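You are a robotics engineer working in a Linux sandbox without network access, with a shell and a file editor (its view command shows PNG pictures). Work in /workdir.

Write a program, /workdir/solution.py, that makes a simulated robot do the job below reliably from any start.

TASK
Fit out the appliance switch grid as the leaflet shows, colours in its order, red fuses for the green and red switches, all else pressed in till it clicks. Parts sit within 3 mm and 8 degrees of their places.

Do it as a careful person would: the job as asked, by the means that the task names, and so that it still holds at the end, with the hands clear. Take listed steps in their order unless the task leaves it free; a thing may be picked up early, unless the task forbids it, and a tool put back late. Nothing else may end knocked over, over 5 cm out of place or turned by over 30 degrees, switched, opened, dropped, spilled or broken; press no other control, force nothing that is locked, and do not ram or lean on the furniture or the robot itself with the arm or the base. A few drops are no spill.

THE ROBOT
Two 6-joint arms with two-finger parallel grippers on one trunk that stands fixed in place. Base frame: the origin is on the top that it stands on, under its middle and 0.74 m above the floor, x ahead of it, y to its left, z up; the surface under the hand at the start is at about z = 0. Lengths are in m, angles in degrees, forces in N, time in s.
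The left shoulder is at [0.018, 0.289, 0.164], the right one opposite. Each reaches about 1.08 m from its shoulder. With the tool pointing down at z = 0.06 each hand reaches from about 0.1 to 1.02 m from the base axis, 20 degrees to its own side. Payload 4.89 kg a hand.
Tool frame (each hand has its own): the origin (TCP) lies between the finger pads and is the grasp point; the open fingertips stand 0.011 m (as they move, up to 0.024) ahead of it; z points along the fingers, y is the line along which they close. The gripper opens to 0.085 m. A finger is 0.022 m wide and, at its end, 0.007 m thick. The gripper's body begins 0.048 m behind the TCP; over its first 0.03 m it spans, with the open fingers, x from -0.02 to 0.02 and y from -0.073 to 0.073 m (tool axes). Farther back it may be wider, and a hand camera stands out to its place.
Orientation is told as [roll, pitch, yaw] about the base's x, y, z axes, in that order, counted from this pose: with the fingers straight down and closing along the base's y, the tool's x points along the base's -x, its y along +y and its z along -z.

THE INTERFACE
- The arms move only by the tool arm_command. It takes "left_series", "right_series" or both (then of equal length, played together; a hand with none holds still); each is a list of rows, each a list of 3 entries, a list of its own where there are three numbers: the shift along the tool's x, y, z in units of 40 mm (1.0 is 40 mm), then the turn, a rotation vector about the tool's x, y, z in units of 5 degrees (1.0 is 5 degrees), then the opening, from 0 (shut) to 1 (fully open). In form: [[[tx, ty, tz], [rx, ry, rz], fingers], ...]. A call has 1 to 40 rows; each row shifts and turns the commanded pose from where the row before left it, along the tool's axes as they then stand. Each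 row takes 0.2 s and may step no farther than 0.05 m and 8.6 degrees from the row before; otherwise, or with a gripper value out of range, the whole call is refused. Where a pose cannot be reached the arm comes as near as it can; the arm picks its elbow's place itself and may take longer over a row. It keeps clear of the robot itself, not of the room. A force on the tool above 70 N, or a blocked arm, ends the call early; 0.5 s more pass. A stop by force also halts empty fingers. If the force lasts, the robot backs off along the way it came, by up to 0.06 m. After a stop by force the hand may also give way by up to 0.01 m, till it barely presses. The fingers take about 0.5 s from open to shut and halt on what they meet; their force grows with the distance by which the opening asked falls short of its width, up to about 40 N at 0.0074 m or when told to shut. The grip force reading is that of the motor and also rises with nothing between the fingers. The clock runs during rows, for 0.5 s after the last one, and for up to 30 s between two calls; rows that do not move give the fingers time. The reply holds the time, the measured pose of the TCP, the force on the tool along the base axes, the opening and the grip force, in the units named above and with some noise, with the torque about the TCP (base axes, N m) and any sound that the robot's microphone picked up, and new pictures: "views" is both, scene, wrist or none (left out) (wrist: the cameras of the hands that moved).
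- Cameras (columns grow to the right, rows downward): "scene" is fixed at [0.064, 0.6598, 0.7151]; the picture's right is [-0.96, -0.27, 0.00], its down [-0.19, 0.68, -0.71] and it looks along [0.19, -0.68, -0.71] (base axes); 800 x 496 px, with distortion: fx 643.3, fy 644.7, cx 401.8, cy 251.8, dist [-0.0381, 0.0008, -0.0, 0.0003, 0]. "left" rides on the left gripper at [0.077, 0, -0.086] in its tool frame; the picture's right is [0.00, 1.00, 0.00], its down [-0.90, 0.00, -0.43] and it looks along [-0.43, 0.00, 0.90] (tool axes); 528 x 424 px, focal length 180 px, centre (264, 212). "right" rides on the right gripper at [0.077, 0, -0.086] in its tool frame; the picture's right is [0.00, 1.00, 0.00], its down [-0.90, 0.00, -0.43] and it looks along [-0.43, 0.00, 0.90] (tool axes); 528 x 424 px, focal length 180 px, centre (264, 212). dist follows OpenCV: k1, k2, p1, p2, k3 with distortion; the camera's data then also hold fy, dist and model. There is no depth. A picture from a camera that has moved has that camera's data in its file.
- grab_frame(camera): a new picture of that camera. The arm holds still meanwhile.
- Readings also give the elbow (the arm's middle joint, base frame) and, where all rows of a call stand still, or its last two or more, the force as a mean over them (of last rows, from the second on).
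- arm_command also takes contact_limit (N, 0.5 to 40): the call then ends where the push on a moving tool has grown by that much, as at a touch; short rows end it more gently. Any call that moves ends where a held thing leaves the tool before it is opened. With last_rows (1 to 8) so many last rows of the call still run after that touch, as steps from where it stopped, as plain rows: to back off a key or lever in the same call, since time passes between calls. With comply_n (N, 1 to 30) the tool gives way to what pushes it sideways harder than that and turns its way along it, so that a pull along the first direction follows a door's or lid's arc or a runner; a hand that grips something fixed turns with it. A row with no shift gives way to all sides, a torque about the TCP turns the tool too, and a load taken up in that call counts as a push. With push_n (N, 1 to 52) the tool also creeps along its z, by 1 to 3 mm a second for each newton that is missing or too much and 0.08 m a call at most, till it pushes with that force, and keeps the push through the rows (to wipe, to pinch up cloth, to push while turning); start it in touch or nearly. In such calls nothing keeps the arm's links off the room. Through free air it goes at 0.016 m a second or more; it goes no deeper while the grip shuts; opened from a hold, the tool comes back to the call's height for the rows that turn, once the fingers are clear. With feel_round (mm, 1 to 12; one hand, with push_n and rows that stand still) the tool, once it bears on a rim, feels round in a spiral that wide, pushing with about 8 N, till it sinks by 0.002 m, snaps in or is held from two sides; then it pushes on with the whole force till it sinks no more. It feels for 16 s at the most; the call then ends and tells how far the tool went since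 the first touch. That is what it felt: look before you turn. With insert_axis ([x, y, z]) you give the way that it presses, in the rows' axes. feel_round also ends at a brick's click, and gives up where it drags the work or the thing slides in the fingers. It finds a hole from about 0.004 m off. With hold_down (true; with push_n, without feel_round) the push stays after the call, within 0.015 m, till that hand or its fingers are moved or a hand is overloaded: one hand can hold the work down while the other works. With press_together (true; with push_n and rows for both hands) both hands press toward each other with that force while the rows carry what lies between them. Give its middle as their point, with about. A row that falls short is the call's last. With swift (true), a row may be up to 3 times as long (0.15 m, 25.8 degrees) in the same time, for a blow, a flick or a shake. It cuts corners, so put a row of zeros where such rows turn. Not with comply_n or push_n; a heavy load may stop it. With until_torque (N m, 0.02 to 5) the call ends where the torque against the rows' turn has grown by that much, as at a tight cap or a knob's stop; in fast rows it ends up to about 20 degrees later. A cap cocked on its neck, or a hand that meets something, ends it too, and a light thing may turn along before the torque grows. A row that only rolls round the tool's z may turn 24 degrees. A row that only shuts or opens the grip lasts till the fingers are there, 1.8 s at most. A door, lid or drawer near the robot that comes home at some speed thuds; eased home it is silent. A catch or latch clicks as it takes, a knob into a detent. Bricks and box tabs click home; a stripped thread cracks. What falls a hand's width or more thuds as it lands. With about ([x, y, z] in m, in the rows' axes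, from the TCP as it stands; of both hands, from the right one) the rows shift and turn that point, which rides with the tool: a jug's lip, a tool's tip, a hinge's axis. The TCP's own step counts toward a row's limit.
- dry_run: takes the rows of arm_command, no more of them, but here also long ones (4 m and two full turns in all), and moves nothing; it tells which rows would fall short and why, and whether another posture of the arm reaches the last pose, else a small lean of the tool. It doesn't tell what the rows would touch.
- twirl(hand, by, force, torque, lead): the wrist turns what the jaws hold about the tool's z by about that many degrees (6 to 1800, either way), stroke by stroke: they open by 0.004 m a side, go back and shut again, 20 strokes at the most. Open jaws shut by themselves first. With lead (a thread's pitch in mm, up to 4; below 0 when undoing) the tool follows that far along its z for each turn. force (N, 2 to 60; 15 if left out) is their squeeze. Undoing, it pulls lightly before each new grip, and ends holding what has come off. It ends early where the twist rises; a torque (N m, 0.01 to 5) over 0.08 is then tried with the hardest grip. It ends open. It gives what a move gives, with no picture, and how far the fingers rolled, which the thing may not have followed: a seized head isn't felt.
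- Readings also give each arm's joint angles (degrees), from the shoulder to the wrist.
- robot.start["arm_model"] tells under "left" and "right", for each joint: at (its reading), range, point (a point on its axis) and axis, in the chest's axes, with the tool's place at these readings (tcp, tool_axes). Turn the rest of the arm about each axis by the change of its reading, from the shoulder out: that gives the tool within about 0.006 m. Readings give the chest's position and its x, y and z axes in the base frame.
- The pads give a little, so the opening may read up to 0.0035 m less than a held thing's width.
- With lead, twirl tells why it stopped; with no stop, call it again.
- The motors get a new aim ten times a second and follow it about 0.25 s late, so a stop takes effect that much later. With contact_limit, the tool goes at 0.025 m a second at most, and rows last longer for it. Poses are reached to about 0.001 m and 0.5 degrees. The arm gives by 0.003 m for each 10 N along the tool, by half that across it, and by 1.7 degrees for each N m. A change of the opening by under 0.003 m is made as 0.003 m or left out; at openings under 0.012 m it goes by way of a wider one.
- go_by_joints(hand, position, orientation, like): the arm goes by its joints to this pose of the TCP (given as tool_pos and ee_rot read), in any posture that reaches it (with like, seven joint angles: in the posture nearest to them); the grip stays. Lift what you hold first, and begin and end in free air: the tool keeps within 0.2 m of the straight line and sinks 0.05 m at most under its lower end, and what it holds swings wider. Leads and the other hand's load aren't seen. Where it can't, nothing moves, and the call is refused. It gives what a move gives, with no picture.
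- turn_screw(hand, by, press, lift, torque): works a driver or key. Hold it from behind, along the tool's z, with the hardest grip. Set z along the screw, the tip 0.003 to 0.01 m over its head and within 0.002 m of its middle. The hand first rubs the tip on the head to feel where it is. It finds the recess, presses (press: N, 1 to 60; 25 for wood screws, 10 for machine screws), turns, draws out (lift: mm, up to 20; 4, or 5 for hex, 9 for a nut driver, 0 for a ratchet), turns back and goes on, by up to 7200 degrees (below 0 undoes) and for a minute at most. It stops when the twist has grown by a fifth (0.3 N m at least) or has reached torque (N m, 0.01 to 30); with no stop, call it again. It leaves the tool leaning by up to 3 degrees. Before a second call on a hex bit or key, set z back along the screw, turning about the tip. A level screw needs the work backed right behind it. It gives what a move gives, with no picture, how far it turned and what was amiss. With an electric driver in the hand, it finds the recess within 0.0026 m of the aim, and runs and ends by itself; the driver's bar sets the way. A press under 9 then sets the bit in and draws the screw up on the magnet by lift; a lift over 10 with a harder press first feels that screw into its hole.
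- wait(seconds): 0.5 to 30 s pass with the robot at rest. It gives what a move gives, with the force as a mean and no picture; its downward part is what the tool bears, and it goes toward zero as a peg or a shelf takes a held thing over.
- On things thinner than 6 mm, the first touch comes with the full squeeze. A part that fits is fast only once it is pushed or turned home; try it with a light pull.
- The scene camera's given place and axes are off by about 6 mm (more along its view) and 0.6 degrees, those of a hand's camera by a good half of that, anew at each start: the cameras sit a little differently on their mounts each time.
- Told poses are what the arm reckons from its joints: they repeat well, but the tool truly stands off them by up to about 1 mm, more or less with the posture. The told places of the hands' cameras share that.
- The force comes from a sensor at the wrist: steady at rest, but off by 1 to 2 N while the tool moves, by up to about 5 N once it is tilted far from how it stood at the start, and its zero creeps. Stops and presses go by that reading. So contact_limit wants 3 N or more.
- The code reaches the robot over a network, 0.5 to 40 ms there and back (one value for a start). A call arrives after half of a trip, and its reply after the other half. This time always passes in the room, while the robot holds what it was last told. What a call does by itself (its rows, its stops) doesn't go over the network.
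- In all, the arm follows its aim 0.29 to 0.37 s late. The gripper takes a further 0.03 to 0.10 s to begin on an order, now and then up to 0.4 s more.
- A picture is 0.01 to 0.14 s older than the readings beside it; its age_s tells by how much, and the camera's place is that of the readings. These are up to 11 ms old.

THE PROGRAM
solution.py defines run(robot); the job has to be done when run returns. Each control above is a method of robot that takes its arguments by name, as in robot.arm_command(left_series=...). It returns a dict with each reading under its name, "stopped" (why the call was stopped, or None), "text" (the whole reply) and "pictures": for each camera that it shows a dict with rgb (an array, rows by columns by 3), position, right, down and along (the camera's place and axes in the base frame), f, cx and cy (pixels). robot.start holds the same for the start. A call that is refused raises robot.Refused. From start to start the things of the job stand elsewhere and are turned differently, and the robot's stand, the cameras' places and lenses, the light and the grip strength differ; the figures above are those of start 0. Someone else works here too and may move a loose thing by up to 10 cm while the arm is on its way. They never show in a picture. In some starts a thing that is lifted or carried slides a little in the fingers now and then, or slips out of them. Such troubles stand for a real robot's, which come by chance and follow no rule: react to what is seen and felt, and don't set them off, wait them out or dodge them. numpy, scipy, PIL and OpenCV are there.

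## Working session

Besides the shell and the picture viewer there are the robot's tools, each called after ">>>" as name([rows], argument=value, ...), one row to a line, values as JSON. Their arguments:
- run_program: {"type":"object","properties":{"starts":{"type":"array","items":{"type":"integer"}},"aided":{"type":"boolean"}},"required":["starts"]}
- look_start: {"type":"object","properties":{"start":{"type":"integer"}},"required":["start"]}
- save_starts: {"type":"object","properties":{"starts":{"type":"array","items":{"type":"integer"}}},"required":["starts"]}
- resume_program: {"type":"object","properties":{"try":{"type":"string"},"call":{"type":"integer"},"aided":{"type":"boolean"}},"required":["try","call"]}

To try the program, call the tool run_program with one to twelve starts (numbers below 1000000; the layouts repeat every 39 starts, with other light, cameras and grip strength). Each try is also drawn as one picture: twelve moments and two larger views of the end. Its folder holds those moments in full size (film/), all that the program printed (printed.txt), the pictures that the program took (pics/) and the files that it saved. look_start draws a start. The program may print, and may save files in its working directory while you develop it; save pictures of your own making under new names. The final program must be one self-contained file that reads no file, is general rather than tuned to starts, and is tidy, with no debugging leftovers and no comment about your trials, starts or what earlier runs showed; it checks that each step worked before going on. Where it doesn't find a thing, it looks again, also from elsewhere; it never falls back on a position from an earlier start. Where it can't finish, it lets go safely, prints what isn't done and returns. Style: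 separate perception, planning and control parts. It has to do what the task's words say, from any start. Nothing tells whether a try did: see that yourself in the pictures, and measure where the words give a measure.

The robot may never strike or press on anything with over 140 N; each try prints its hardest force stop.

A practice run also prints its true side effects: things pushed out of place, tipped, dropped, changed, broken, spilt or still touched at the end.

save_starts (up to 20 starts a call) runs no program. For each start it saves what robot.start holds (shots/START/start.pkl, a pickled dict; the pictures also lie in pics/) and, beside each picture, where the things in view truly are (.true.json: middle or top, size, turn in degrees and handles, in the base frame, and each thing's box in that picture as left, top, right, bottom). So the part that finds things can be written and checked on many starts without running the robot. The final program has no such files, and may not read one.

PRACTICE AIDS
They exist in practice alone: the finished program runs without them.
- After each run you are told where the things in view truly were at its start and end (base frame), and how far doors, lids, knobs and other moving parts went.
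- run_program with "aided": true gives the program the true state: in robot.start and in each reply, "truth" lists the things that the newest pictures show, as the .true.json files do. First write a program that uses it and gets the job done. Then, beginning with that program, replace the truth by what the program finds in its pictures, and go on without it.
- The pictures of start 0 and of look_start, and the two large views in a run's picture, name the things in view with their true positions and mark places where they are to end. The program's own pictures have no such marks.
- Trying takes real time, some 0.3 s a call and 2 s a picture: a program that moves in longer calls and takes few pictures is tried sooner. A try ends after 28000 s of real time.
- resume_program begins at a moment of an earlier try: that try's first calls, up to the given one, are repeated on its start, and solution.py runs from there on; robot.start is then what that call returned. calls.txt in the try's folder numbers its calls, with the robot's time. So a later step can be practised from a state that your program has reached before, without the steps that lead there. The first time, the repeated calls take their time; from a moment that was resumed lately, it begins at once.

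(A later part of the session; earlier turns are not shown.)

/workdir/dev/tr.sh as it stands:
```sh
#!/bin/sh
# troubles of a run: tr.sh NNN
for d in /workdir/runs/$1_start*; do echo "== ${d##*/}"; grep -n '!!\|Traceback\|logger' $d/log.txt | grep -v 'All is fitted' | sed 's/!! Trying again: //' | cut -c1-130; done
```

```bash
cd /workdir && dev/tr.sh 024 | awk '{k=$0; sub(/^[^]]*\]/,"",k); if(k==p){n++} else {if(n)print "   x"n" more"; n=0; print} p=k} END{if(n)print "   x"n" more"}'; grep -v 'text: stopped in row.*touch' runs/024_start181/log.txt | awk '/280\./&&/PICK/{f=1} f' | head -14 | cut -c1-200; tail -22 runs/024_start181/log.txt | head -8 | cut -c1-200
```

```text
== 024_start172
204:[368 707s 1302r p109] the fingers did not get the red fuse
309:[524 1125s 1951r p157] the other hand cannot take the fuse cap
== 024_start176
6:[103 215s 377r p45] the blue switch is out of the grip
317:[568 1204s 1815r p164] the other hand cannot take the fuse cap
== 024_start181
355:[314 601s 938r p93] the arm cannot follow the way
   x22 more
424:[360 638s 984r p93] !! Stopping: the arm cannot follow the way
427:[364 641s 986r p93] !! Not fitted: fuse holder, cover plate, cover plate, brown fuse, red fuse, brown fuse, red fuse, fuse cap
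== 024_start185
86:[221 446s 640r p71] the fingers did not get the fuse holder
== 024_start191
139:[300 603s 926r p93] the fuse holder is not where it was
260:[507 1006s 1443r p149] the other hand cannot take the red fuse
331:[624 1244s 1754r p185] the other hand cannot take the fuse cap
   x1 more
== 024_start193
29:[137 282s 469r p54] stopped in row 7 (right hand): the held thing left the tool; the commanded pose is now the measured one
   x1 more
87:[334 691s 921r p127] the other hand cannot take the yellow switch
219:[546 1101s 1444r p183] stopped in row 8 (right hand): the held thing left the tool; the commanded pose is now the measured one
329:[897 1878s 2844r p320] the fuse cap is not in its place
357:[958 2001s 2982r p342] the fuse cap does not find its way in
[348 628s 971r p93] !! Trying again: the arm cannot follow the way
[348 628s 972r p93] PICK fuse holder right at 279.2 364.1 19.9 -95.0 40.2 -65.2 w 32.0 open 46.0 merit 35 tilt 23
[349 630s 973r p93]    text: head pan, tilt: [11.3, 65.7]
[350 630s 973r p93] !! Trying again: the arm cannot follow the way
[350 630s 974r p93] PICK fuse holder right at 279.2 364.1 19.9 -95.0 40.2 -65.2 w 32.0 open 46.0 merit 35 tilt 23
[351 632s 975r p93]    text: head pan, tilt: [11.3, 65.7]
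[352 632s 975r p93] !! Trying again: the arm cannot follow the way
[352 632s 976r p93] PICK fuse holder right at 279.2 364.1 19.9 -95.0 40.2 -65.2 w 32.0 open 46.0 merit 35 tilt 23
```

```bash
cd /workdir && cat src/f_space.py; sed -n 348,356p runs/024_start181/log.txt | cut -c1-150; tail -8 runs/024_start181/calls.txt | cut -c1-300; sed -n 310,317p runs/024_start181/calls.txt | cut -c1-300
```

```text
# ----------------------------------------------------------------------------
# Planning: free space and routes through it
# ----------------------------------------------------------------------------

FAR = 0.04
LINK_SLACK = 0.012
BODY_SLACK = 0.035
TRAVEL_ROOM = 0.014
JOINT_WEIGHTS = np.array([1.0, 1.0, 1.0, 0.6, 0.6, 0.3])


class Obstacles:
    """The table, the cloth on it and a set of blocks, each given by its pose and its half sizes."""

    def __init__(self, blocks, cloth=None):
        self.cloth = cloth
        self.poses = np.array([block[0] for block in blocks]).reshape(-1, 4, 4)
        self.halves = np.array([block[1] for block in blocks]).reshape(-1, 3)
        self.spans = np.einsum("nij,nj->ni", np.abs(self.poses[:, :3, :3]), self.halves)

    def distance(self, centres, radii):
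        """For each set of balls in centres, its least distance to anything, up to FAR."""
        points = centres.reshape(-1, 3)
        reach = np.broadcast_to(radii, centres.shape[:-1]).ravel()
        least = np.minimum(points[:, 2] - reach, FAR)
        if self.cloth is not None:
            voxels = (points - np.array(VOLUME)[:, 0]).T / VOXEL
            least = np.minimum(least, ndimage.map_coordinates(self.cloth, voxels, order=1, mode="nearest") - reach)
        order = np.argsort(points[:, 2] - reach)
        ordered, ordered_reach = points[order], reach[order]
        heights = ordered[:, 2] - ordered_reach
        for T, half, span in zip(self.poses, self.halves, self.spans):
            count = np.searchsorted(heights, T[2, 3] + span[2] + FAR)
            slack = ordered_reach[:count] + FAR
            near = np.flatnonzero((np.abs(ordered[:count, 1] - T[1, 3]) < span[1] + slack)
                                  & (np.abs(ordered[:count, 0] - T[0, 3]) < span[0] + slack))
            if len(near):
                out = np.abs((ordered[near] - T[:3, 3]) @ T[:3, :3]) - half
                gap = np.linalg.norm(np.maximum(out, 0), axis=1) + np.minimum(out.max(axis=1), 0)
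                least[order[near]] = np.minimum(least[order[near]], gap - ordered_reach[near])
        return least.reshape(centres.shape[:-1]).min(axis=-1)


def ball_distance(centres, radii, others, other_radii):
    """For each set of balls in centres, its least distance to the other set, or to its own one of the others."""
    squares = (dot(centres, centres)[..., None] + dot(others, others)[..., None, :]
               - 2 * centres @ np.swapaxes(others, -1, -2))
    return ((np.sqrt(np.maximum(squares, 0)) - other_radii).min(axis=-1) - radii).min(axis=-1)


class Space:
    """The room that one arm has among the obstacles, the robot's body and the other arm."""

    def __init__(self, side, hand, obstacles, other_joints, other_hand):
        self.side, self.hand, self.obstacles = side, hand, obstacles
        other_tool, other_links = forward(other_side(side), other_joints)
        self.body = np.vstack([MAST, np.column_stack([other_links[0], LINK_RADII])])
        self.other_hand = placed(other_tool[0], other_hand)

    def room(self, joints, meeting=False):
        """The least clearance of the arm in each posture; negative where it may not go.

        At a meeting, the other hand does not count."""
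        joints = np.atleast_2d(joints)
        rooms = np.full(len(joints), -1.0)
        usable = comfortable(joints)
        if not usable.any():
            return rooms
        tools, links = forward(self.side, joints[usable])
        hand, radii = apply(tools, self.hand[:, :3]), self.hand[:, 3]

        def part(first, last):
            chosen = (LINK_OF_BALL >= first) & (LINK_OF_BALL <= last)
            return links[:, chosen], LINK_RADII[chosen]

        body, other_hand = ((balls[:, :3], balls[:, 3]) for balls in (self.body, self.other_hand))
        robot = np.min([ball_distance(hand, radii, *part(PEDESTAL, FOREARM_LINK)), ball_distance(hand, radii, *body),
                        ball_distance(*part(FOREARM_LINK + 1, FLANGE), *part(PEDESTAL, UPPER_LINK)),
                        ball_distance(*part(UPPER_LINK - 1, FLANGE), *body),
                        ball_distance(*part(UPPER_LINK - 1, FLANGE), *other_hand)], axis=0)
        rooms[usable] = np.min([self.obstacles.distance(hand, radii), ball_distance(hand, radii, *other_hand) + meeting,
                                self.obstacles.distance(*part(UPPER_LINK, FLANGE)) - LINK_SLACK,
                                4 * (robot - BODY_SLACK)], axis=0)
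        return rooms

    def line_room(self, start, end):
        """The least clearance on the straight way between two tool poses."""
        length, angle = difference(start, end)
        joints = joints_for(self.side, blend(start, end, max(1, math.ceil(length / 0.006), math.ceil(angle / 4))))
        return self.room(joints).min() if np.all(np.abs(np.diff(joints, axis=0)) < 20) else -1.0

    def route(self, start, goal, random):
        """Postures that lead from start to goal by straight moves of the joints, or None."""
        end_rooms = self.room([start, goal])
        nodes = [start, goal]
        for tries in (0, 25, 70, 150):
            nodes += self._waypoints(start, goal, tries, random)
            postures = np.array(nodes)
            costs = cdist(postures * JOINT_WEIGHTS, postures * JOINT_WEIGHTS) + 12
            for _ in range(1 + tries // 2):
                previous = dijkstra(costs, indices=1, return_predecessors=True)[1]
                path = [0]
                while path[-1] > 1 or len(path) == 1:
                    path.append(previous[path[-1]])
                if path[-1] < 0:
                    break
                blocked = [(a, b) for a, b in zip(path, path[1:]) if not self._passable(postures, a, b, end_rooms)]
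                if not blocked:
                    return postures[path[1:]]
                for a, b in blocked:
                    costs[a, b] = costs[b, a] = 0
        return None

    def _passable(self, postures, a, b, end_rooms):
        change = np.abs((postures[b] - postures[a]) * JOINT_WEIGHTS).max()
        share = np.linspace(0, 1, math.ceil(change / 1.2) + 2)
        needed = np.full(len(share), TRAVEL_ROOM)
        for node, away in ((a, share), (b, 1 - share)):
            if node < 2:
                needed = np.minimum(needed, max(end_rooms[node], -0.02) + (away * change - 1) * MM)
                needed[away * change < 3 * (end_rooms[node] < 0)] = -np.inf
        joints = postures[a] + share[:, None] * (postures[b] - postures[a])
        return all(np.all(self.room(joints[first::4]) >= needed[first::4]) for first in (2, 0, 1, 3))

    def _waypoints(self, start, goal, count, random):
        if count == 0:
            return []
        ends = forward(self.side, [start, goal])[0]
        raised = np.concatenate([shifted(ends, Z * rise) for rise in (0.04, 0.09, 0.2)])
        spread = random.normal(size=(count, 6)) * random.uniform(3, 10 + count / 3, (count, 1))
        joints = np.vstack([joints_for(self.side, raised), PARKED,
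                            start + random.random((count, 1)) * (goal - start) + spread])
        return list(joints[self.room(joints) > TRAVEL_ROOM])


[309 593s 929r p92]    text: head pan, tilt: [11.3, 65.7]
[310 594s 932r p93]    text: head pan, tilt: [11.3, 65.7]
[310 594s 932r p93]   board d 0.2 -0.1 -0.1 0.0 0.2 0.0
[310 594s 932r p93]   clicked True
[310 594s 933r p93] PICK fuse holder right at 279.2 364.1 19.9 -95.0 40.2 -65.2 w 32.0 open 46.0 merit 35 tilt 23
[311 597s 935r p93]    text: head pan, tilt: [11.3, 65.7]
[313 601s 938r p93]    text: head pan, tilt: [11.3, 65.7]
[314 601s 938r p93] !! Trying again: the arm cannot follow the way
[314 601s 939r p93] PICK fuse holder right at 279.2 364.1 19.9 -95.0 40.2 -65.2 w 32.0 open 46.0 merit 35 tilt 23
357 636.6 s arm_command
358 636.6 s dry_run
359 638.2 s arm_command
360 638.2 s dry_run
361 638.2 s dry_run
362 639.7 s arm_command
363 639.7 s dry_run
364 641.2 s arm_command
310 594.5 s arm_command
311 597.2 s arm_command
312 597.2 s dry_run
313 601.3 s arm_command
314 601.4 s dry_run
315 602.9 s arm_command
316 602.9 s dry_run
317 604.5 s arm_command
```

```bash
cd /workdir && show(){ echo "== $1 $2"; sed -n "$2p" runs/024_start$1/log.txt | grep -v 'text: stopped in row.*touch\|head pan\|board d' | cut -c1-175; }; show 193 26,92; show 193 216,226
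```

```text
== 193 26,92
[131 271s 457r p53]   shut 30.0 F -2 0 5
[133 274s 460r p53] INSERT green switch right -48.0 14.0 46.0  grasp 0.3 0.0 31.8 127.3 127.3 0.0
[137 282s 469r p54]    text: stopped in row 7 (right hand): the held thing left the tool
[137 282s 469r p54] !! Trying again: stopped in row 7 (right hand): the held thing left the tool; the commanded pose is now the measured one
[138 283s 470r p54]   shut 0.0 F -0 0 0
[171 347s 565r p68] update 11 views [ 0.11 -0.16] [0.37 0.1 ] 43s lost ['green switch'] new []
[231 481s 684r p97]    credit green switch 0.53>0.53 551.8 192.9 23.0 -0.2 0.1 -72.3
[231 481s 684r p97] update 29 views [ 0.1  -0.43] [0.54 0.35] 9s lost [] new [('green switch', '551.8 192.9 23.0 -0.2 0.1 -72.3')]
[231 481s 685r p97] PICK yellow switch right at 245.2 222.6 34.8 -0.3 -0.1 179.9 w 30.0 open 44.0 merit 53 tilt 0
[236 501s 700r p98]   confirm yellow switch 0.68 d 0.4 0.0 0.0 0.1 0.1 0.0
[238 505s 703r p98]   feel left -0.2 -0.1 -0.2 0.0 0.2 0.3 F 0 -0 1
[239 506s 705r p98]   shut 30.0 F 0 0 1
[240 508s 708r p99]    text: stopped in row 7 (right hand): the held thing left the tool
[240 508s 708r p99] !! Trying again: stopped in row 7 (right hand): the held thing left the tool; the commanded pose is now the measured one
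[241 509s 709r p99]   shut 0.0 F 0 -0 -0
[274 566s 764r p113]    credit yellow switch 0.43>0.43 322.5 193.3 25.6 87.3 3.7 3.3
[274 566s 766r p113]    credit fuse holder 0.44>0.44 328.9 228.8 32.0 -0.3 0.7 2.3
[274 566s 766r p113] update 11 views [0.12 0.09] [0.38 0.35] 6s lost [] new [('yellow switch', '322.5 193.3 25.6 87.3 3.7 3.3')]
[274 566s 767r p113] PICK red switch left at 147.5 -202.7 13.7 66.2 66.8 70.9 w 32.0 open 46.0 merit 38 tilt 4
[279 583s 779r p114]   confirm red switch 0.54 d -0.5 0.5 -0.1 0.0 -0.0 0.9
[281 587s 782r p114]   feel left -1.1 0.4 -0.4 0.1 0.1 0.1 F 0 1 1
[282 589s 785r p114]   shut 32.0 F 0 1 0
[283 591s 787r p115]   fit_held red switch 0.35 d 0.0 -0.1 0.1 -0.0 0.0 0.0
[283 591s 787r p115] HANDOVER from left
[285 595s 793r p116]   fit_held red switch 0.33 d -0.4 -0.0 -0.2 -0.0 -0.2 -0.0
[288 601s 799r p117]   fit_held red switch 0.38 d 0.1 0.7 0.5 -0.0 0.4 -0.1
[290 605s 803r p117]   feel left 0.0 0.2 0.1 0.0 0.1 -0.0 F -1 -4 3
[291 606s 804r p117]   shut 30.0 F -3 -5 5
[293 608s 807r p117] INSERT red switch right -48.0 -42.0 46.0 grasp 0.0 -0.0 30.9 127.3 -127.3 -0.0
[297 616s 816r p118]   fit_held red switch 0.48 d -0.2 -0.7 -0.1 -0.0 -0.1 -0.0
[298 618s 819r p119]   fit_held red switch 0.49 d 0.2 -0.1 0.1 0.0 -0.1 -0.0
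[300 622s 828r p119]   feel left 0.0 0.8 15.6 0.3 -0.0 0.0 F 1 1 0
[303 627s 840r p119]    text: heard: snap
[304 629s 844r p119]   push 45  went 0.2 0.4 -17.2 -0.3 -0.0 0.1 F 1 3 0 z 74.3 74.4
[306 632s 847r p120]   clicked True
[306 632s 847r p120] PICK green switch left at 551.8 192.9 23.0 -0.2 0.1 -72.3 w 30.0 open 44.0 merit 54 tilt 0
[311 642s 856r p121]   confirm green switch 0.66 d -1.5 -0.7 -0.1 0.2 -0.7 0.1
[313 647s 859r p121]   feel left 0.3 -0.2 -0.1 -0.1 0.1 0.2 F 1 1 0
[314 648s 860r p121]   shut 30.0 F 1 1 -0
[315 650s 863r p122]   fit_held green switch 0.69 d -0.4 -0.3 -0.2 -0.0 0.1 0.0
[315 650s 863r p122] INSERT green switch left -48.0 14.0 46.0  grasp -0.1 -0.3 30.6 127.2 -127.2 -0.1
[317 655s 870r p123]   fit_held green switch 0.63 d -0.4 0.2 -0.2 0.0 -0.2 0.0
[318 657s 874r p124]   fit_held green switch 0.51 d -0.2 -0.0 -0.0 0.0 -0.0 -0.0
[320 661s 883r p124]   feel left 0.0 0.1 15.0 0.3 0.1 -0.2 F 1 1 -5
[322 664s 891r p124]    text: heard: snap
[323 666s 894r p124]   push 45  went -0.1 0.0 -12.8 -0.1 -0.0 0.0 F 1 2 3 z 77.8 77.8
[325 668s 897r p125]   clicked True
[325 668s 901r p125] PICK yellow switch right at 321.2 193.0 25.6 87.3 3.8 3.4 w 30.0 open 44.0 merit 8 tilt 3
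[330 683s 912r p126]   confirm yellow switch 0.52 d 1.0 0.3 -0.0 -0.1 0.0 0.3
[332 687s 915r p126]   feel left 0.8 0.2 0.4 0.1 -0.2 0.0 F -0 0 0
[333 688s 917r p126]   shut 30.0 F 0 0 1
[334 691s 921r p127]   fit_held yellow switch 0.49 d -0.5 -0.5 -0.5 0.0 -0.0 -0.1
[334 691s 921r p127] HANDOVER from right
[334 691s 921r p127] !! Trying again: the other hand cannot take the yellow switch
[335 692s 922r p127]   shut 30.0 F -0 0 -1
[335 692s 922r p127] PUTDOWN right
[338 700s 932r p127]   feel left -0.0 0.1 10.6 -0.1 0.3 0.2 F 0 0 1
== 193 216,226
[544 1099s 1441r p182]   fit_held cover plate 0.71 d -0.2 -0.6 -0.1 -0.0 0.1 0.0
[544 1099s 1441r p182] INSERT cover plate right 48.0 0.0 56.0 0. grasp -0.4 -0.6 17.5 -127.2 -127.3 0.1
[546 1101s 1444r p183]    text: stopped in row 8 (right hand): the held thing left the tool
[546 1101s 1444r p183] !! Trying again: stopped in row 8 (right hand): the held thing left the tool; the commanded pose is now the measured one
[547 1102s 1445r p183]   shut 0.0 F -0 -0 -0
[580 1163s 1494r p197]    credit cover plate 0.03>0.03 411.5 -240.7 24.0 -0.2 0.5 -179.9
[580 1163s 1494r p197]    credit cover plate 0.04>0.04 410.7 159.6 24.1 -0.1 0.1 0.6
[580 1163s 1495r p197]    credit name strip 0.04>0.04 420.8 -40.5 25.0 0.5 -0.4 -179.6
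[580 1163s 1520r p197]    credit cover plate 0.70>0.70 451.6 -71.5 23.9 -7.2 1.6 -161.6
[580 1163s 1636r p197] update 11 views [ 0.21 -0.17] [0.47 0.09] 142s lost ['name strip'] new [('cover plate', '451.6 -71.5 23.9 -7.2 1.6 -161.6')]
```

```bash
cd /workdir && show(){ echo "== $1 $2"; sed -n "$2p" runs/024_start$1/log.txt | grep -v 'text: stopped in row.*touch\|head pan\|board d' | cut -c1-175; }; sed -n '227,320p' runs/024_start193/log.txt | grep 'update\|PICK' | cut -c1-150; show 193 318,385
```

```text
[612 1251s 1879r p211] update 11 views [ 0.33 -0.19] [0.59 0.07] 162s lost ['name strip'] new []
[676 1393s 2168r p240] update 29 views [ 0.1  -0.43] [0.54 0.35] 166s lost ['name strip'] new []
[769 1597s 2511r p284] update 44 views [ 0.03 -0.58] [0.62 0.5 ] 163s lost ['name strip'] new []
[769 1597s 2513r p284] PICK cover plate right at 450.1 -71.5 23.8 -7.6 1.3 -161.6 w 58.2 open 72.2 merit 52 tilt 5
[793 1670s 2582r p290] PICK brown fuse left at 238.6 -208.3 25.6 0.0 0.0 178.0 w 6.3 open 20.3 merit 53 tilt 0
[811 1706s 2623r p295] PICK red fuse left at 238.5 -166.0 24.4 -0.0 0.0 98.3 w 6.3 open 20.3 merit 53 tilt 0
[827 1737s 2660r p300] PICK brown fuse left at 239.3 -249.1 24.4 -0.0 -0.0 178.2 w 6.3 open 20.3 merit 52 tilt 0
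[843 1766s 2697r p305] PICK red fuse left at 239.2 -291.4 24.4 -0.0 0.0 58.1 w 6.3 open 20.3 merit 52 tilt 0
[859 1795s 2739r p310] PICK fuse cap right at 348.0 -259.7 20.7 -0.0 0.0 -117.1 w 15.8 open 29.8 merit 53 tilt 0
[878 1837s 2797r p315] PICK fuse cap left at 178.9 -48.4 8.7 -0.0 -0.0 137.9 w 15.8 open 29.8 merit 52 tilt 0
== 193 318,385
[886 1857s 2811r p316]   shut 15.9 F 0 1 1
[887 1860s 2814r p317]   fit_held fuse cap 0.48 d -0.2 -0.4 -0.1 -0.0 -0.0 0.0
[887 1860s 2814r p317] INSERT fuse cap left 48.0 14.0 71.0 0 grasp -0.6 -0.4 22.6 173.9 46.6 0.1
[889 1863s 2818r p318]   fit_held fuse cap 0.42 d -0.2 -0.3 -0.1 0.0 -0.0 0.0
[890 1865s 2821r p319]   fit_held fuse cap 0.29 d -0.1 -0.1 0.0 0.0 -0.0 0.0
[892 1870s 2829r p319]   feel left -0.3 0.1 2.2 0.0 -0.2 0.1 F -1 2 6
[895 1875s 2840r p319]   push 28  went 0.2 -0.5 -0.5 0.0 -0.1 -0.0 F -0 2 4 z 94.3 94.7
[897 1878s 2844r p320]   clicked False
[897 1878s 2844r p320]   confirm fuse cap 0.17 d 0.2 -0.2 -1.5 0.1 -0.3 0.0
[897 1878s 2844r p320] !! Trying again: the fuse cap is not in its place
[929 1933s 2894r p334]    credit name strip 0.01>0.01 421.2 -40.9 25.3 -0.1 -0.4 -179.6
[929 1933s 2895r p334]    credit fuse cap 0.50>0.45 340.0 -27.2 70.7 -0.0 0.0 59.1
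[929 1933s 2896r p334]    credit fuse cap 0.46>0.41 340.0 -27.2 70.7 -0.0 -0.0 -18.8
[929 1933s 2902r p334]    credit name strip 0.49>0.49 478.9 -59.8 7.0 -127.3 -0.4 -126.7
[929 1933s 2902r p334] update 11 views [ 0.21 -0.16] [0.47 0.1 ] 8s lost [] new [('fuse cap', '340.0 -27.2 70.7 -0.0 0.0 59.1'), ('name strip', '478.9 -59.8 7.0 -127.3 -0.4 -1
[929 1933s 2905r p334] PICK fuse cap right at 272.5 -259.7 20.7 -0.0 0.0 19.7 w 15.8 open 29.8 merit 50 tilt 0
[934 1953s 2920r p335]   confirm fuse cap 0.59 d 1.7 0.6 -0.0 0.0 -0.0 -0.0
[936 1958s 2923r p335]   feel left 0.8 -0.3 0.3 -0.1 -0.1 0.1 F -0 0 1
[937 1959s 2925r p335]   shut 15.9 F -0 0 0
[938 1962s 2929r p336]   fit_held fuse cap 0.35 d -0.4 0.2 -0.2 0.0 -0.0 -0.0
[938 1962s 2929r p336] INSERT fuse cap right 48.0 -14.0 71.0  grasp 0.5 0.2 23.2 23.5 178.4 0.0
[940 1966s 2934r p337]   fit_held fuse cap 0.36 d 0.0 -0.2 0.0 0.0 0.0 -0.0
[941 1968s 2936r p338]   fit_held fuse cap 0.30 d 0.1 -0.2 0.1 0.0 0.0 0.0
[943 1972s 2945r p338]   feel left -0.0 1.0 1.3 0.1 -0.1 0.0 F -1 0 5
[945 1976s 2953r p338]    text: heard: snap
[946 1977s 2956r p338]   push 28  went -0.6 0.0 -1.4 0.2 0.0 0.0 F -3 4 3 z 93.8 93.9
[948 1980s 2960r p339]   clicked True
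[948 1980s 2962r p339] PICK fuse cap right at 495.7 -181.3 8.7 -177.9 -27.5 -0.0 w 15.8 open 29.8 merit 38 tilt 0
[951 1988s 2968r p340]   confirm fuse cap 0.72 d 0.9 0.2 -0.0 -0.0 0.0 0.0
[953 1992s 2971r p340]   feel left -0.2 -0.2 -0.2 -0.2 0.4 -0.2 F -0 0 0
[954 1993s 2972r p340]   shut 14.9 F -0 1 0
[955 1996s 2976r p341]   fit_held fuse cap 0.34 d -0.3 -0.2 -0.2 23.5 178.4 0.0
[955 1996s 2976r p341] INSERT fuse cap right 48.0 -42.0 71.0  grasp -0.6 -0.2 26.2 -178.5 23.5 -0.1
[957 1999s 2981r p342]   fit_held fuse cap 0.40 d 0.1 -0.4 0.1 109.6 142.8 0.1
[958 2001s 2982r p342] !! Trying again: the fuse cap does not find its way in
[959 2002s 2984r p342]   shut 14.9 F -0 0 -0
[959 2002s 2984r p342] PUTDOWN right
[962 2011s 2996r p342]   feel left 0.6 -0.4 9.1 0.0 -0.2 0.1 F -0 1 1
[996 2075s 3048r p356]    credit fuse cap 0.60>0.60 391.5 -241.7 20.7 -153.7 -93.7 -0.0
[996 2075s 3048r p356]    credit fuse cap 0.60>0.60 391.4 -241.7 20.7 -62.6 168.8 0.0
[996 2075s 3048r p356] update 11 views [ 0.26 -0.37] [ 0.52 -0.11] 2s lost [] new [('fuse cap', '391.5 -241.7 20.7 -153.7 -93.7 -0.0')]
[996 2075s 3048r p356] PRESS
[997 2078s 3050r p356]   shut 0.0 F 0 0 0
[1001 2086s 3060r p357]   feel left 0.4 -0.6 0.6 0.2 0.1 -0.1 F -0 -0 2
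[1003 2090s 3070r p357]    text: heard: snap
[1004 2091s 3076r p357]   push 50  went 0.3 0.6 -2.0 -0.3 -0.1 -0.0 F -1 -0 4 z 103.2 103.7
[1005 2093s 3078r p358]   pressed True
[1005 2093s 3080r p358] PICK fuse cap right at 391.9 -241.6 20.7 -153.7 -93.7 -0.0 w 15.8 open 29.8 merit 37 tilt 0
[1008 2099s 3085r p359]   confirm fuse cap 0.68 d 0.6 0.1 -0.0 -0.0 0.0 -0.1
[1010 2103s 3088r p359]   feel left 0.3 0.0 -0.0 -0.1 0.1 0.2 F 0 -0 -0
[1011 2104s 3089r p359]   shut 15.6 F 0 -0 0
[1012 2107s 3092r p360]   fit_held fuse cap 0.37 d -0.4 -0.5 -0.2 -0.0 -0.0 0.0
[1012 2107s 3092r p360] HANDOVER from right
[1014 2113s 3101r p361]   fit_held fuse cap 0.29 d 0.2 0.4 0.1 -0.0 -0.0 -0.0
[1017 2120s 3111r p362]   fit_held fuse cap 0.52 d 0.6 0.1 0.1 -0.0 0.0 -0.0
[1019 2124s 3115r p362]   feel left -0.0 0.0 0.1 -0.0 -0.3 -0.2 F -0 1 2
[1020 2125s 3116r p362]   shut 15.6 F -1 1 2
[1022 2127s 3119r p362] INSERT fuse cap left 48.0 -42.0 71.0  grasp 0.1 0.0 23.2 90.0 155.9 0.0
[1026 2140s 3139r p363]   fit_held fuse cap 0.52 d -0.1 -0.1 -0.0 -0.0 -0.0 -0.0
[1027 2142s 3142r p364]   fit_held fuse cap 0.37 d -0.1 0.3 -0.0 -0.0 -0.0 0.0
```

```bash
cd /workdir && ls && wc -l src/*.py && cat build.sh && cat dev/log.py && cat dev/tr.sh
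```

```text
__pycache__
build.sh
dev
pics
runs
shots
solution.py
src
src_bak_020
src_bak_022
src_bak_024
start0
view
   101 src/a_head.py
   109 src/b_robot.py
    98 src/c_solids.py
    90 src/c_z_kit.py
   184 src/c_zz_kinds.py
   119 src/d_view.py
   182 src/e_fit.py
    86 src/e_g_scene.py
   226 src/e_h_parts.py
   218 src/e_i_world.py
   135 src/f_space.py
    91 src/g_a_looks.py
   250 src/g_b_grips.py
   201 src/h_control.py
    86 src/i_scout.py
   206 src/j_skills.py
   119 src/k_job.py
  2501 total
#!/bin/sh
cd /workdir; python - "$@" <<'P'
import glob,sys
parts=[open(f).read().strip('\n') for f in sorted(glob.glob('src/*.py'))+sys.argv[1:]]
open('solution.py','w').write('\n\n\n'.join(parts)+'\n')
P
python -m py_compile solution.py
import pickle, time, traceback
_T0=time.time(); _LOG=open('log.txt','w',buffering=1); _S=dict(call=0,clock=0,pic=0); _VIEWS=[]; _EV=[]
def _log(*a): print(f"[{_S['call']} {_S['clock']:.0f}s {time.time()-_T0:.0f}r p{_S['pic']}]",*a,file=_LOG)
def _n(T): return ' '.join(f'{v:.1f}' for v in np.r_[T[:3,3]*1000,Rotation.from_matrix(T[:3,:3]).as_rotvec(degrees=True)])
def _d(A,B,axes=np.eye(3)):
    e=pose_errors(A,B); return ' '.join(f'{v:.1f}' for v in np.r_[e[:3]@axes*1000,np.degrees(e[3:]@axes)])
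_COMMON=('clock','left_','right_','chest','stops so','picture','left joints','right joints')
_read=Rig.read
def _rd(self,reply):
    _read(self,reply); _S['clock']=reply.get('clock',0); _S['rig']=self
    for side in set(SIDES)&set(reply['pictures']):
        self.view.index=_S['pic']=len(_VIEWS); _VIEWS.append(dict(picture=reply['pictures'][side],side=side,joints={k:a.joints for k,a in self.arms.items()},gaps={k:a.gap for k,a in self.arms.items()},tool=self.arms[side].tool))
    extra=[l[:170] for l in reply.get('text','').splitlines() if not l.startswith(_COMMON) and l.strip() and '.png' not in l]
    extra=[l.replace('the force on the tool changed by as much as was asked','touch').split('; the commanded')[0] for l in extra]
    if extra and _S['call']: _log('   text:',' | '.join(extra))
Rig.read=_rd
def _wrap(owner,name,after,before=None):
    old=owner[name] if isinstance(owner,dict) else getattr(owner,name)
    def new(*a,**k):
        t=time.time(); b=before(*a,**k) if before else None
        r=old(*a,**k)
        try: after(r,b,time.time()-t,*a,**k)
        except Exception: _log('logger',traceback.format_exc()[-300:])
        return r
    if isinstance(owner,dict): owner[name]=new
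    else: setattr(owner,name,new)
_G=globals(); _no=lambda *a,**k:None
def _idx(views): return [getattr(v,'index',-1) for v in views]
def _fh(r,b,t,kind,view,expected,tool,fingers,freedom):
    views=[view]
    _log(f'  fit_held {kind.name} {r[1]:.2f} d',_d(r[0],expected,tool[:3,:3])); _EV.append(('held',kind.name,_idx(views),expected,tool,r[0],r[1]))
_wrap(_G,'fit_held',_fh)
def _cf(r,b,t,kind,views,poses,around,freedom,**k):
    if len(views)==1: _log(f'  confirm {kind.name} {r[1]:.2f} d',_d(r[0],poses[0])); _EV.append(('confirm',kind.name,_idx(views),poses[0],None,r[0],r[1]))
_wrap(_G,'confirm',_cf)
def _fb(r,b,t,w,views,hiding): _log('  board d','NONE' if r is None else _d(r,b)); _EV.append(('board','',_idx(views),b,None,r,0))
_wrap(World,'follow_board',_fb,lambda w,*a:w.board)
def _up(r,b,t,w,views,low,high,wary):
    _log(f'update {len(views)} views {np.round(low,2)} {np.round(high,2)} {t:.0f}s lost',[p.kind.name for p in w.lost],'new',[(p.kind.name,_n(p.pose)) for p in w.loose if p in b and len(b)<10])
    _EV.append(('update','',_idx(views),low,high,[(p.kind.name,p.pose) for p in w.loose],dict(board=w.board,leaflet=w.leaflet,done=[s.done for s in w.slots]))); _S['world']=w
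_wrap(World,'update',_up,lambda w,*a,**k:list(w.lost))
def _f(a): return ' '.join(f'{v:.0f}' for v in a.force)
_wrap(Arm,'feel',lambda r,b,t,a,goal,**k:_log('  feel left',_d(a.tool,goal),'F',_f(a)))
_wrap(Arm,'push_down',lambda r,b,t,a,force,**k:_log(f'  push {force} {k or ""} went',_d(r,b),'F',_f(a),f'z {r[2,3]*1000:.1f} {a.tool[2,3]*1000:.1f}'),lambda a,*r,**k:a.tool)
_wrap(Arm,'set_gap',lambda r,b,t,a,gap:_log(f'  shut {a.gap*1000:.1f} F',_f(a)) if gap==0 else None)
_wrap(Hands,'pick_up',_no,lambda h,p:_log(f'PICK {p.part.kind.name} {p.side} at',_n(p.part.pose),f'w {p.grip.width*1000:.1f} open {p.opening*1000:.1f} merit {p.merit:.0f} tilt {np.degrees(np.arccos(min(1,-(p.part.pose@p.reach)[2,2]))):.0f}'))
_wrap(Hands,'hand_over',_no,lambda h,a,s:_log('HANDOVER from',a.side))
_wrap(Hands,'insert',lambda r,*a:_log('  clicked',r),lambda h,a,s:_log('INSERT',s.kind.name,a.side,_n(s.seat)[:16],'grasp',_n(a.grasp)))
_wrap(Hands,'press_home',lambda r,*a:_log('  pressed',r),lambda h,s:_log('PRESS'))
_wrap(Hands,'put_down',_no,lambda h,a:_log('PUTDOWN',a.side))
_wrap(Hands,'drag_free',_no,lambda h,p:_log('DRAG',_n(p.pose)))
_wrap(World,'_credit',lambda r,b,t,w,kind,wary,T,share:_log(f'   credit {kind.name} {share:.2f}>{r:.2f}',_n(T)) if w.outset is not None else _EV.append(('first',kind.name,[-1],T,share)))
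_wrap(_G,'plan_pick',lambda r,b,t,w,part,slot,rnd:_log(f'   plan_pick {part.kind.name} {t:.0f}s',r and round(r.merit),_n(part.pose)) if r is None or t>25 else None)
_print=print
def print(*a,**k):
    if 'file' not in k: _log('!!',*a)
    if 'file' in k or not a[0].startswith('Trying'): _print(*a,**k)
_run=run
class _Robot:
    def __init__(s,r): s.r=r
    def __getattr__(s,name):
        f=getattr(s.r,name)
        if name in('arm_command','grab_frame','dry_run'):
            def g(**k): _S['call']+=1; return f(**k)
            return g
        return f
def run(robot):
    try: _run(_Robot(robot))
    except Exception: _log(traceback.format_exc()); _print(traceback.format_exc()[-500:])
    finally:
        w=_S.get('world')
        for v in _VIEWS: v['picture']=dict(v['picture'],rgb=cv2.imencode('.png',v['picture']['rgb'])[1])
        pickle.dump(_VIEWS,open('views.pkl','wb')); pickle.dump(dict(events=_EV,lenses={k:(l.mount,l.gains) for k,l in _S['rig'].lenses.items()},cloth=None if w is None else np.float32(w.cloth)),open('events.pkl','wb'))
#!/bin/sh
# troubles of a run: tr.sh NNN
for d in /workdir/runs/$1_start*; do echo "== ${d##*/}"; grep -n '!!\|Traceback\|logger' $d/log.txt | grep -v 'All is fitted' | sed 's/!! Trying again: //' | cut -c1-130; done
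```

```bash
cd /workdir && cat src/j_skills.py
```

```text
# ----------------------------------------------------------------------------
# Control: taking, handing over and fitting a part
# ----------------------------------------------------------------------------

RESTING = np.array([2 * MM, 2 * MM, 0.4 * MM, 1.0, 1.0, 6.0])
HELD = np.array([0.6 * MM, 0.8 * MM, 0.6 * MM, 0.3, 0.5, 0.3])
HELD_BY_OTHER = np.array([1.0 * MM] * 3 + [0.7] * 3)
IN_SEAT = np.array([0.7 * MM, 0.7 * MM, 1.5 * MM, 2.0, 2.0, 2.0])
ASKEW = 6 * MM
PRESS_FORCE = 50


class Hands:
    def __init__(self, rig, world):
        self.rig, self.world = rig, world

    def go(self, arm, tool, **options):
        return self.rig.go(arm, tool, self.world.airspace(), **options)

    def pick_up(self, pick):
        """Returns the arm, holding the part in free air."""
        arm, part, world = self.rig.arms[pick.side], pick.part, self.world
        arm.set_gap(pick.opening)
        view = self.go(arm, backed(part.pose @ pick.reach, PICK_BACK), picture=True)
        seen, share = confirm(part.kind, [view], part.pose[None], world.without(part).around(), RESTING)
        if share > DOUBTFUL and near(seen, part.pose, 4 * MM, 15):
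            part.pose = seen
        elif len(part.failed_grips) < 2 and not part.kind.slim:
            world.miss(part, arm.side, arm.tool, blank=True)
            raise Trouble(f"the {part.kind.name} is not where it was")
        tool = part.pose @ pick.reach
        arm.line(backed(tool, PICK_BACK - 0.02))
        if not (self._pinch(arm, tool, pick.leeway) and arm.holds(pick.grip.width, ASKEW)):
            part.misses += 1
            world.miss(part, arm.side, tool, blank=arm.gap < MM)
            arm.set_gap(pick.opening)
            arm.line(backed(tool, PICK_BACK))
            raise Trouble(f"the fingers did not get the {part.kind.name}")
        world.take(part)
        arm.load, arm.width, arm.grasp = part, pick.grip.width, grasp_after(arm.tool, tool, pick.grip)
        arm.move(shifted(arm.aim, PICK_BACK * Z), step=0.012, picture=True)
        self.measure_grasp(arm)
        return arm

    def _pinch(self, arm, tool, leeway):
        """Feels its way to a tool pose and shuts the fingers, unless it is stopped short by more than the leeway."""
        left = arm.feel(tool)
        if left > max(leeway, 3 * MM):
            return False
        if left > 1.5 * MM:
            arm.line(backed(arm.aim, 1.2 * MM))
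        arm.set_gap(0)
        return True

    def measure_grasp(self, arm):
        """Checks the grip, and finds in the newest picture how the part sits between the fingers."""
        kind, own = arm.load.kind, self.rig.view.side == arm.side
        if not arm.holds(arm.width):
            raise Trouble(f"the {kind.name} is out of the grip")
        if not (own and kind.slim):
            seen, share = fit_held(kind, self.rig.view, arm.tool @ arm.grasp, arm.tool, arm.fingers(),
                                   HELD if own else HELD_BY_OTHER)
            if share > FAINT:
                arm.grasp = inverse(arm.tool) @ seen

    def hand_over(self, giver, slot):
        """Returns the other arm, holding the part by its top."""
        taker = self.rig.arms[other_side(giver.side)]
        for _ in range(3):
            plan = plan_handover(self.world, slot, giver.side, giver.grip(), -0.5 * MM, self.rig.random)
            if plan is None:
                break
            with contextlib.suppress(NoWay):
                if self._pass(giver, taker, *plan):
                    return taker
        raise Trouble(f"the other hand cannot take the {slot.kind.name}")

    def _pass(self, giver, taker, grip, meeting):
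        """Holds the part out at the meeting place. Returns whether the other hand has taken it by this grip."""
        opening = grip.width + 2 * FINGER_ROOMS[0]
        self.go(giver, meeting @ giver.grip().pose, picture=True)
        self.measure_grasp(giver)
        taker.set_gap(opening)
        self.go(taker, backed(giver.tool @ giver.grasp @ grip.pose, HANDOVER_BACK), picture=True, park=False)
        self.measure_grasp(giver)
        if hands_apart(giver.grip(), [grip])[0] < -MM:
            return False
        tool = giver.tool @ giver.grasp @ grip.pose
        taker.line(backed(tool, HANDOVER_BACK - 0.015))
        if not (self._pinch(taker, tool, 0) and taker.holds(grip.width)):
            taker.set_gap(opening)
            taker.line(backed(tool, HANDOVER_BACK))
            return False
        taker.load, taker.width, taker.grasp = giver.load, grip.width, grasp_after(taker.tool, tool, grip)
        giver.release(2 * RELEASE)
        giver.move(backed(giver.aim, HANDOVER_BACK))
        return True

    def insert(self, arm, slot):
        """Brings the part down into its slot, pushes it and lets go. Returns whether it clicked."""
        world, part, handling = self.world, arm.load, slot.kind.handling
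        seat = plan_seating(world, slot, arm.side, arm.grip())
        if seat is None:
            raise Trouble(f"the {slot.kind.name} cannot go in by this grip")

        def tool_at(board, height):
            return shifted(board @ seat @ inverse(arm.grasp), height * Z)

        def height():
            return (arm.tool @ arm.grasp - board @ seat)[2, 3]

        self.go(arm, tool_at(world.board, handling.engage + HIGH_HOVER), picture=True)
        self.measure_grasp(arm)
        clicks = self.rig.clicks
        for spiral in (3, 4, 6):
            if plan_seating(world, slot, arm.side, arm.grip()) is None:
                break
            arm.move(tool_at(world.board, handling.engage + HOVER), picture=True)
            self.measure_grasp(arm)
            board = world.follow_board([self.rig.view], moved(slot.kind.solids, arm.tool @ arm.grasp) + arm.fingers())
            if board is None:
                break
            arm.line(tool_at(board, handling.engage + HOVER / 2))
            arm.feel(tool_at(board, -MM), slow=HIGH_HOVER)
            if height() > handling.engage - 3.5 * MM:
                arm.push_down(10, feel_round=spiral)
            if arm.holds(arm.width) and height() < handling.engage - 3.5 * MM:
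                if self.rig.clicks == clicks:
                    arm.push_down(handling.push)
                part.pose = shifted(board @ seat, max(height(), 0) * Z)
                world.loose.append(part)
                arm.release(RELEASE)
                arm.line(shifted(arm.aim, 0.04 * Z), picture=True)
                world.follow_board([self.rig.view], moved(part.kind.solids, part.pose))
                return self.rig.clicks > clicks
            arm.move(tool_at(board, handling.engage + HOVER + 0.01))
        arm.move(shifted(arm.aim, 0.03 * Z))
        raise Trouble(f"the {slot.kind.name} does not find its way in")

    def press_home(self, slot):
        """Presses the part in the slot with the fingertips. Returns whether it clicked or is all the way down."""
        plan = plan_press(self.world, slot, self.rig.effort)
        if plan is None:
            raise Trouble(f"there is no room to press the {slot.kind.name}")
        arm, tool, board, clicks = self.rig.arms[plan[0]], plan[1], self.world.board, self.rig.clicks
        arm.set_gap(slot.kind.handling.press[0])
        if not near(arm.tool, shifted(tool, 0.04 * Z), 0.02, 10):
            self.go(arm, shifted(tool, 0.04 * Z), picture=True)
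            self.world.follow_board([self.rig.view], [])
            tool = self.world.board @ inverse(board) @ tool
        arm.line(shifted(tool, 0.025 * Z))
        arm.feel(tool, slow=0.03)
        down = -2.3 * MM < (arm.push_down(PRESS_FORCE) - tool)[2, 3] < 0
        if arm.opening > 0:
            arm.release(RELEASE)
        arm.line(shifted(tool, 0.04 * Z), picture=True)
        return down or self.rig.clicks > clicks

    def sits_in(self, slot, part):
        """Whether the newest picture shows the part standing in the slot."""
        around = self.world.without(part).around()
        seen, share = confirm(part.kind, [self.rig.view.bared()], part.pose[None], around, IN_SEAT)
        return share > FAINT and self.world.stands_in(slot, replace(part, pose=seen))

    def put_down(self, arm):
        """Sets what the arm holds on free ground."""
        part, tool = arm.load, plan_put_down(self.world, arm.side, arm.bulk())
        if tool is None:
            raise Trouble("there is no free ground")
        self.go(arm, shifted(tool, 0.04 * Z))
        arm.feel(shifted(tool, -0.025 * Z), slow=0.03)
        part.pose = arm.tool @ arm.grasp
        arm.release(2 * RELEASE)
        self.world.miss(part, arm.side, arm.tool, blank=False)
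        arm.move(shifted(arm.aim, PICK_BACK * Z))

    def drag_free(self, part):
        """Draws a part away from what hems it in, with the fingertips on its top."""
        plan = plan_drag(self.world, part)
        if plan is None:
            raise Trouble(f"the {part.kind.name} cannot be reached")
        side, tool, shift = plan
        arm = self.rig.arms[side]
        arm.set_gap(0)
        self.go(arm, shifted(tool, PICK_BACK * Z))
        self.world.lose(part)
        arm.feel(shifted(tool, -6 * MM * Z), slow=0.016)
        arm.play(blend(arm.aim, shifted(arm.aim, shift), 12), push_n=6, insert_axis=arm.down())
        part.pose, part.misses = shifted(part.pose, shift), 0
        arm.move(shifted(arm.aim, PICK_BACK * Z))

    def empty(self):
        """Notes what has slipped from the hands, and puts down what has not."""
        for arm in (arm for arm in self.rig.arms.values() if arm.load is not None):
            arm.set_gap(0)
            if arm.gap > 2 * MM:
                self.put_down(arm)
            else:
                arm.load.pose = arm.tool @ arm.grasp
                self.world.lose(arm.load)
                arm.release(2 * RELEASE)


def grasp_after(reached, planned, grip):
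    """The part's pose in the tool's frame once the fingers have shut and centred it."""
    return shifted(inverse(grip.pose), (inverse(reached) @ planned)[:3, 3] * (1, 0, 1))
```

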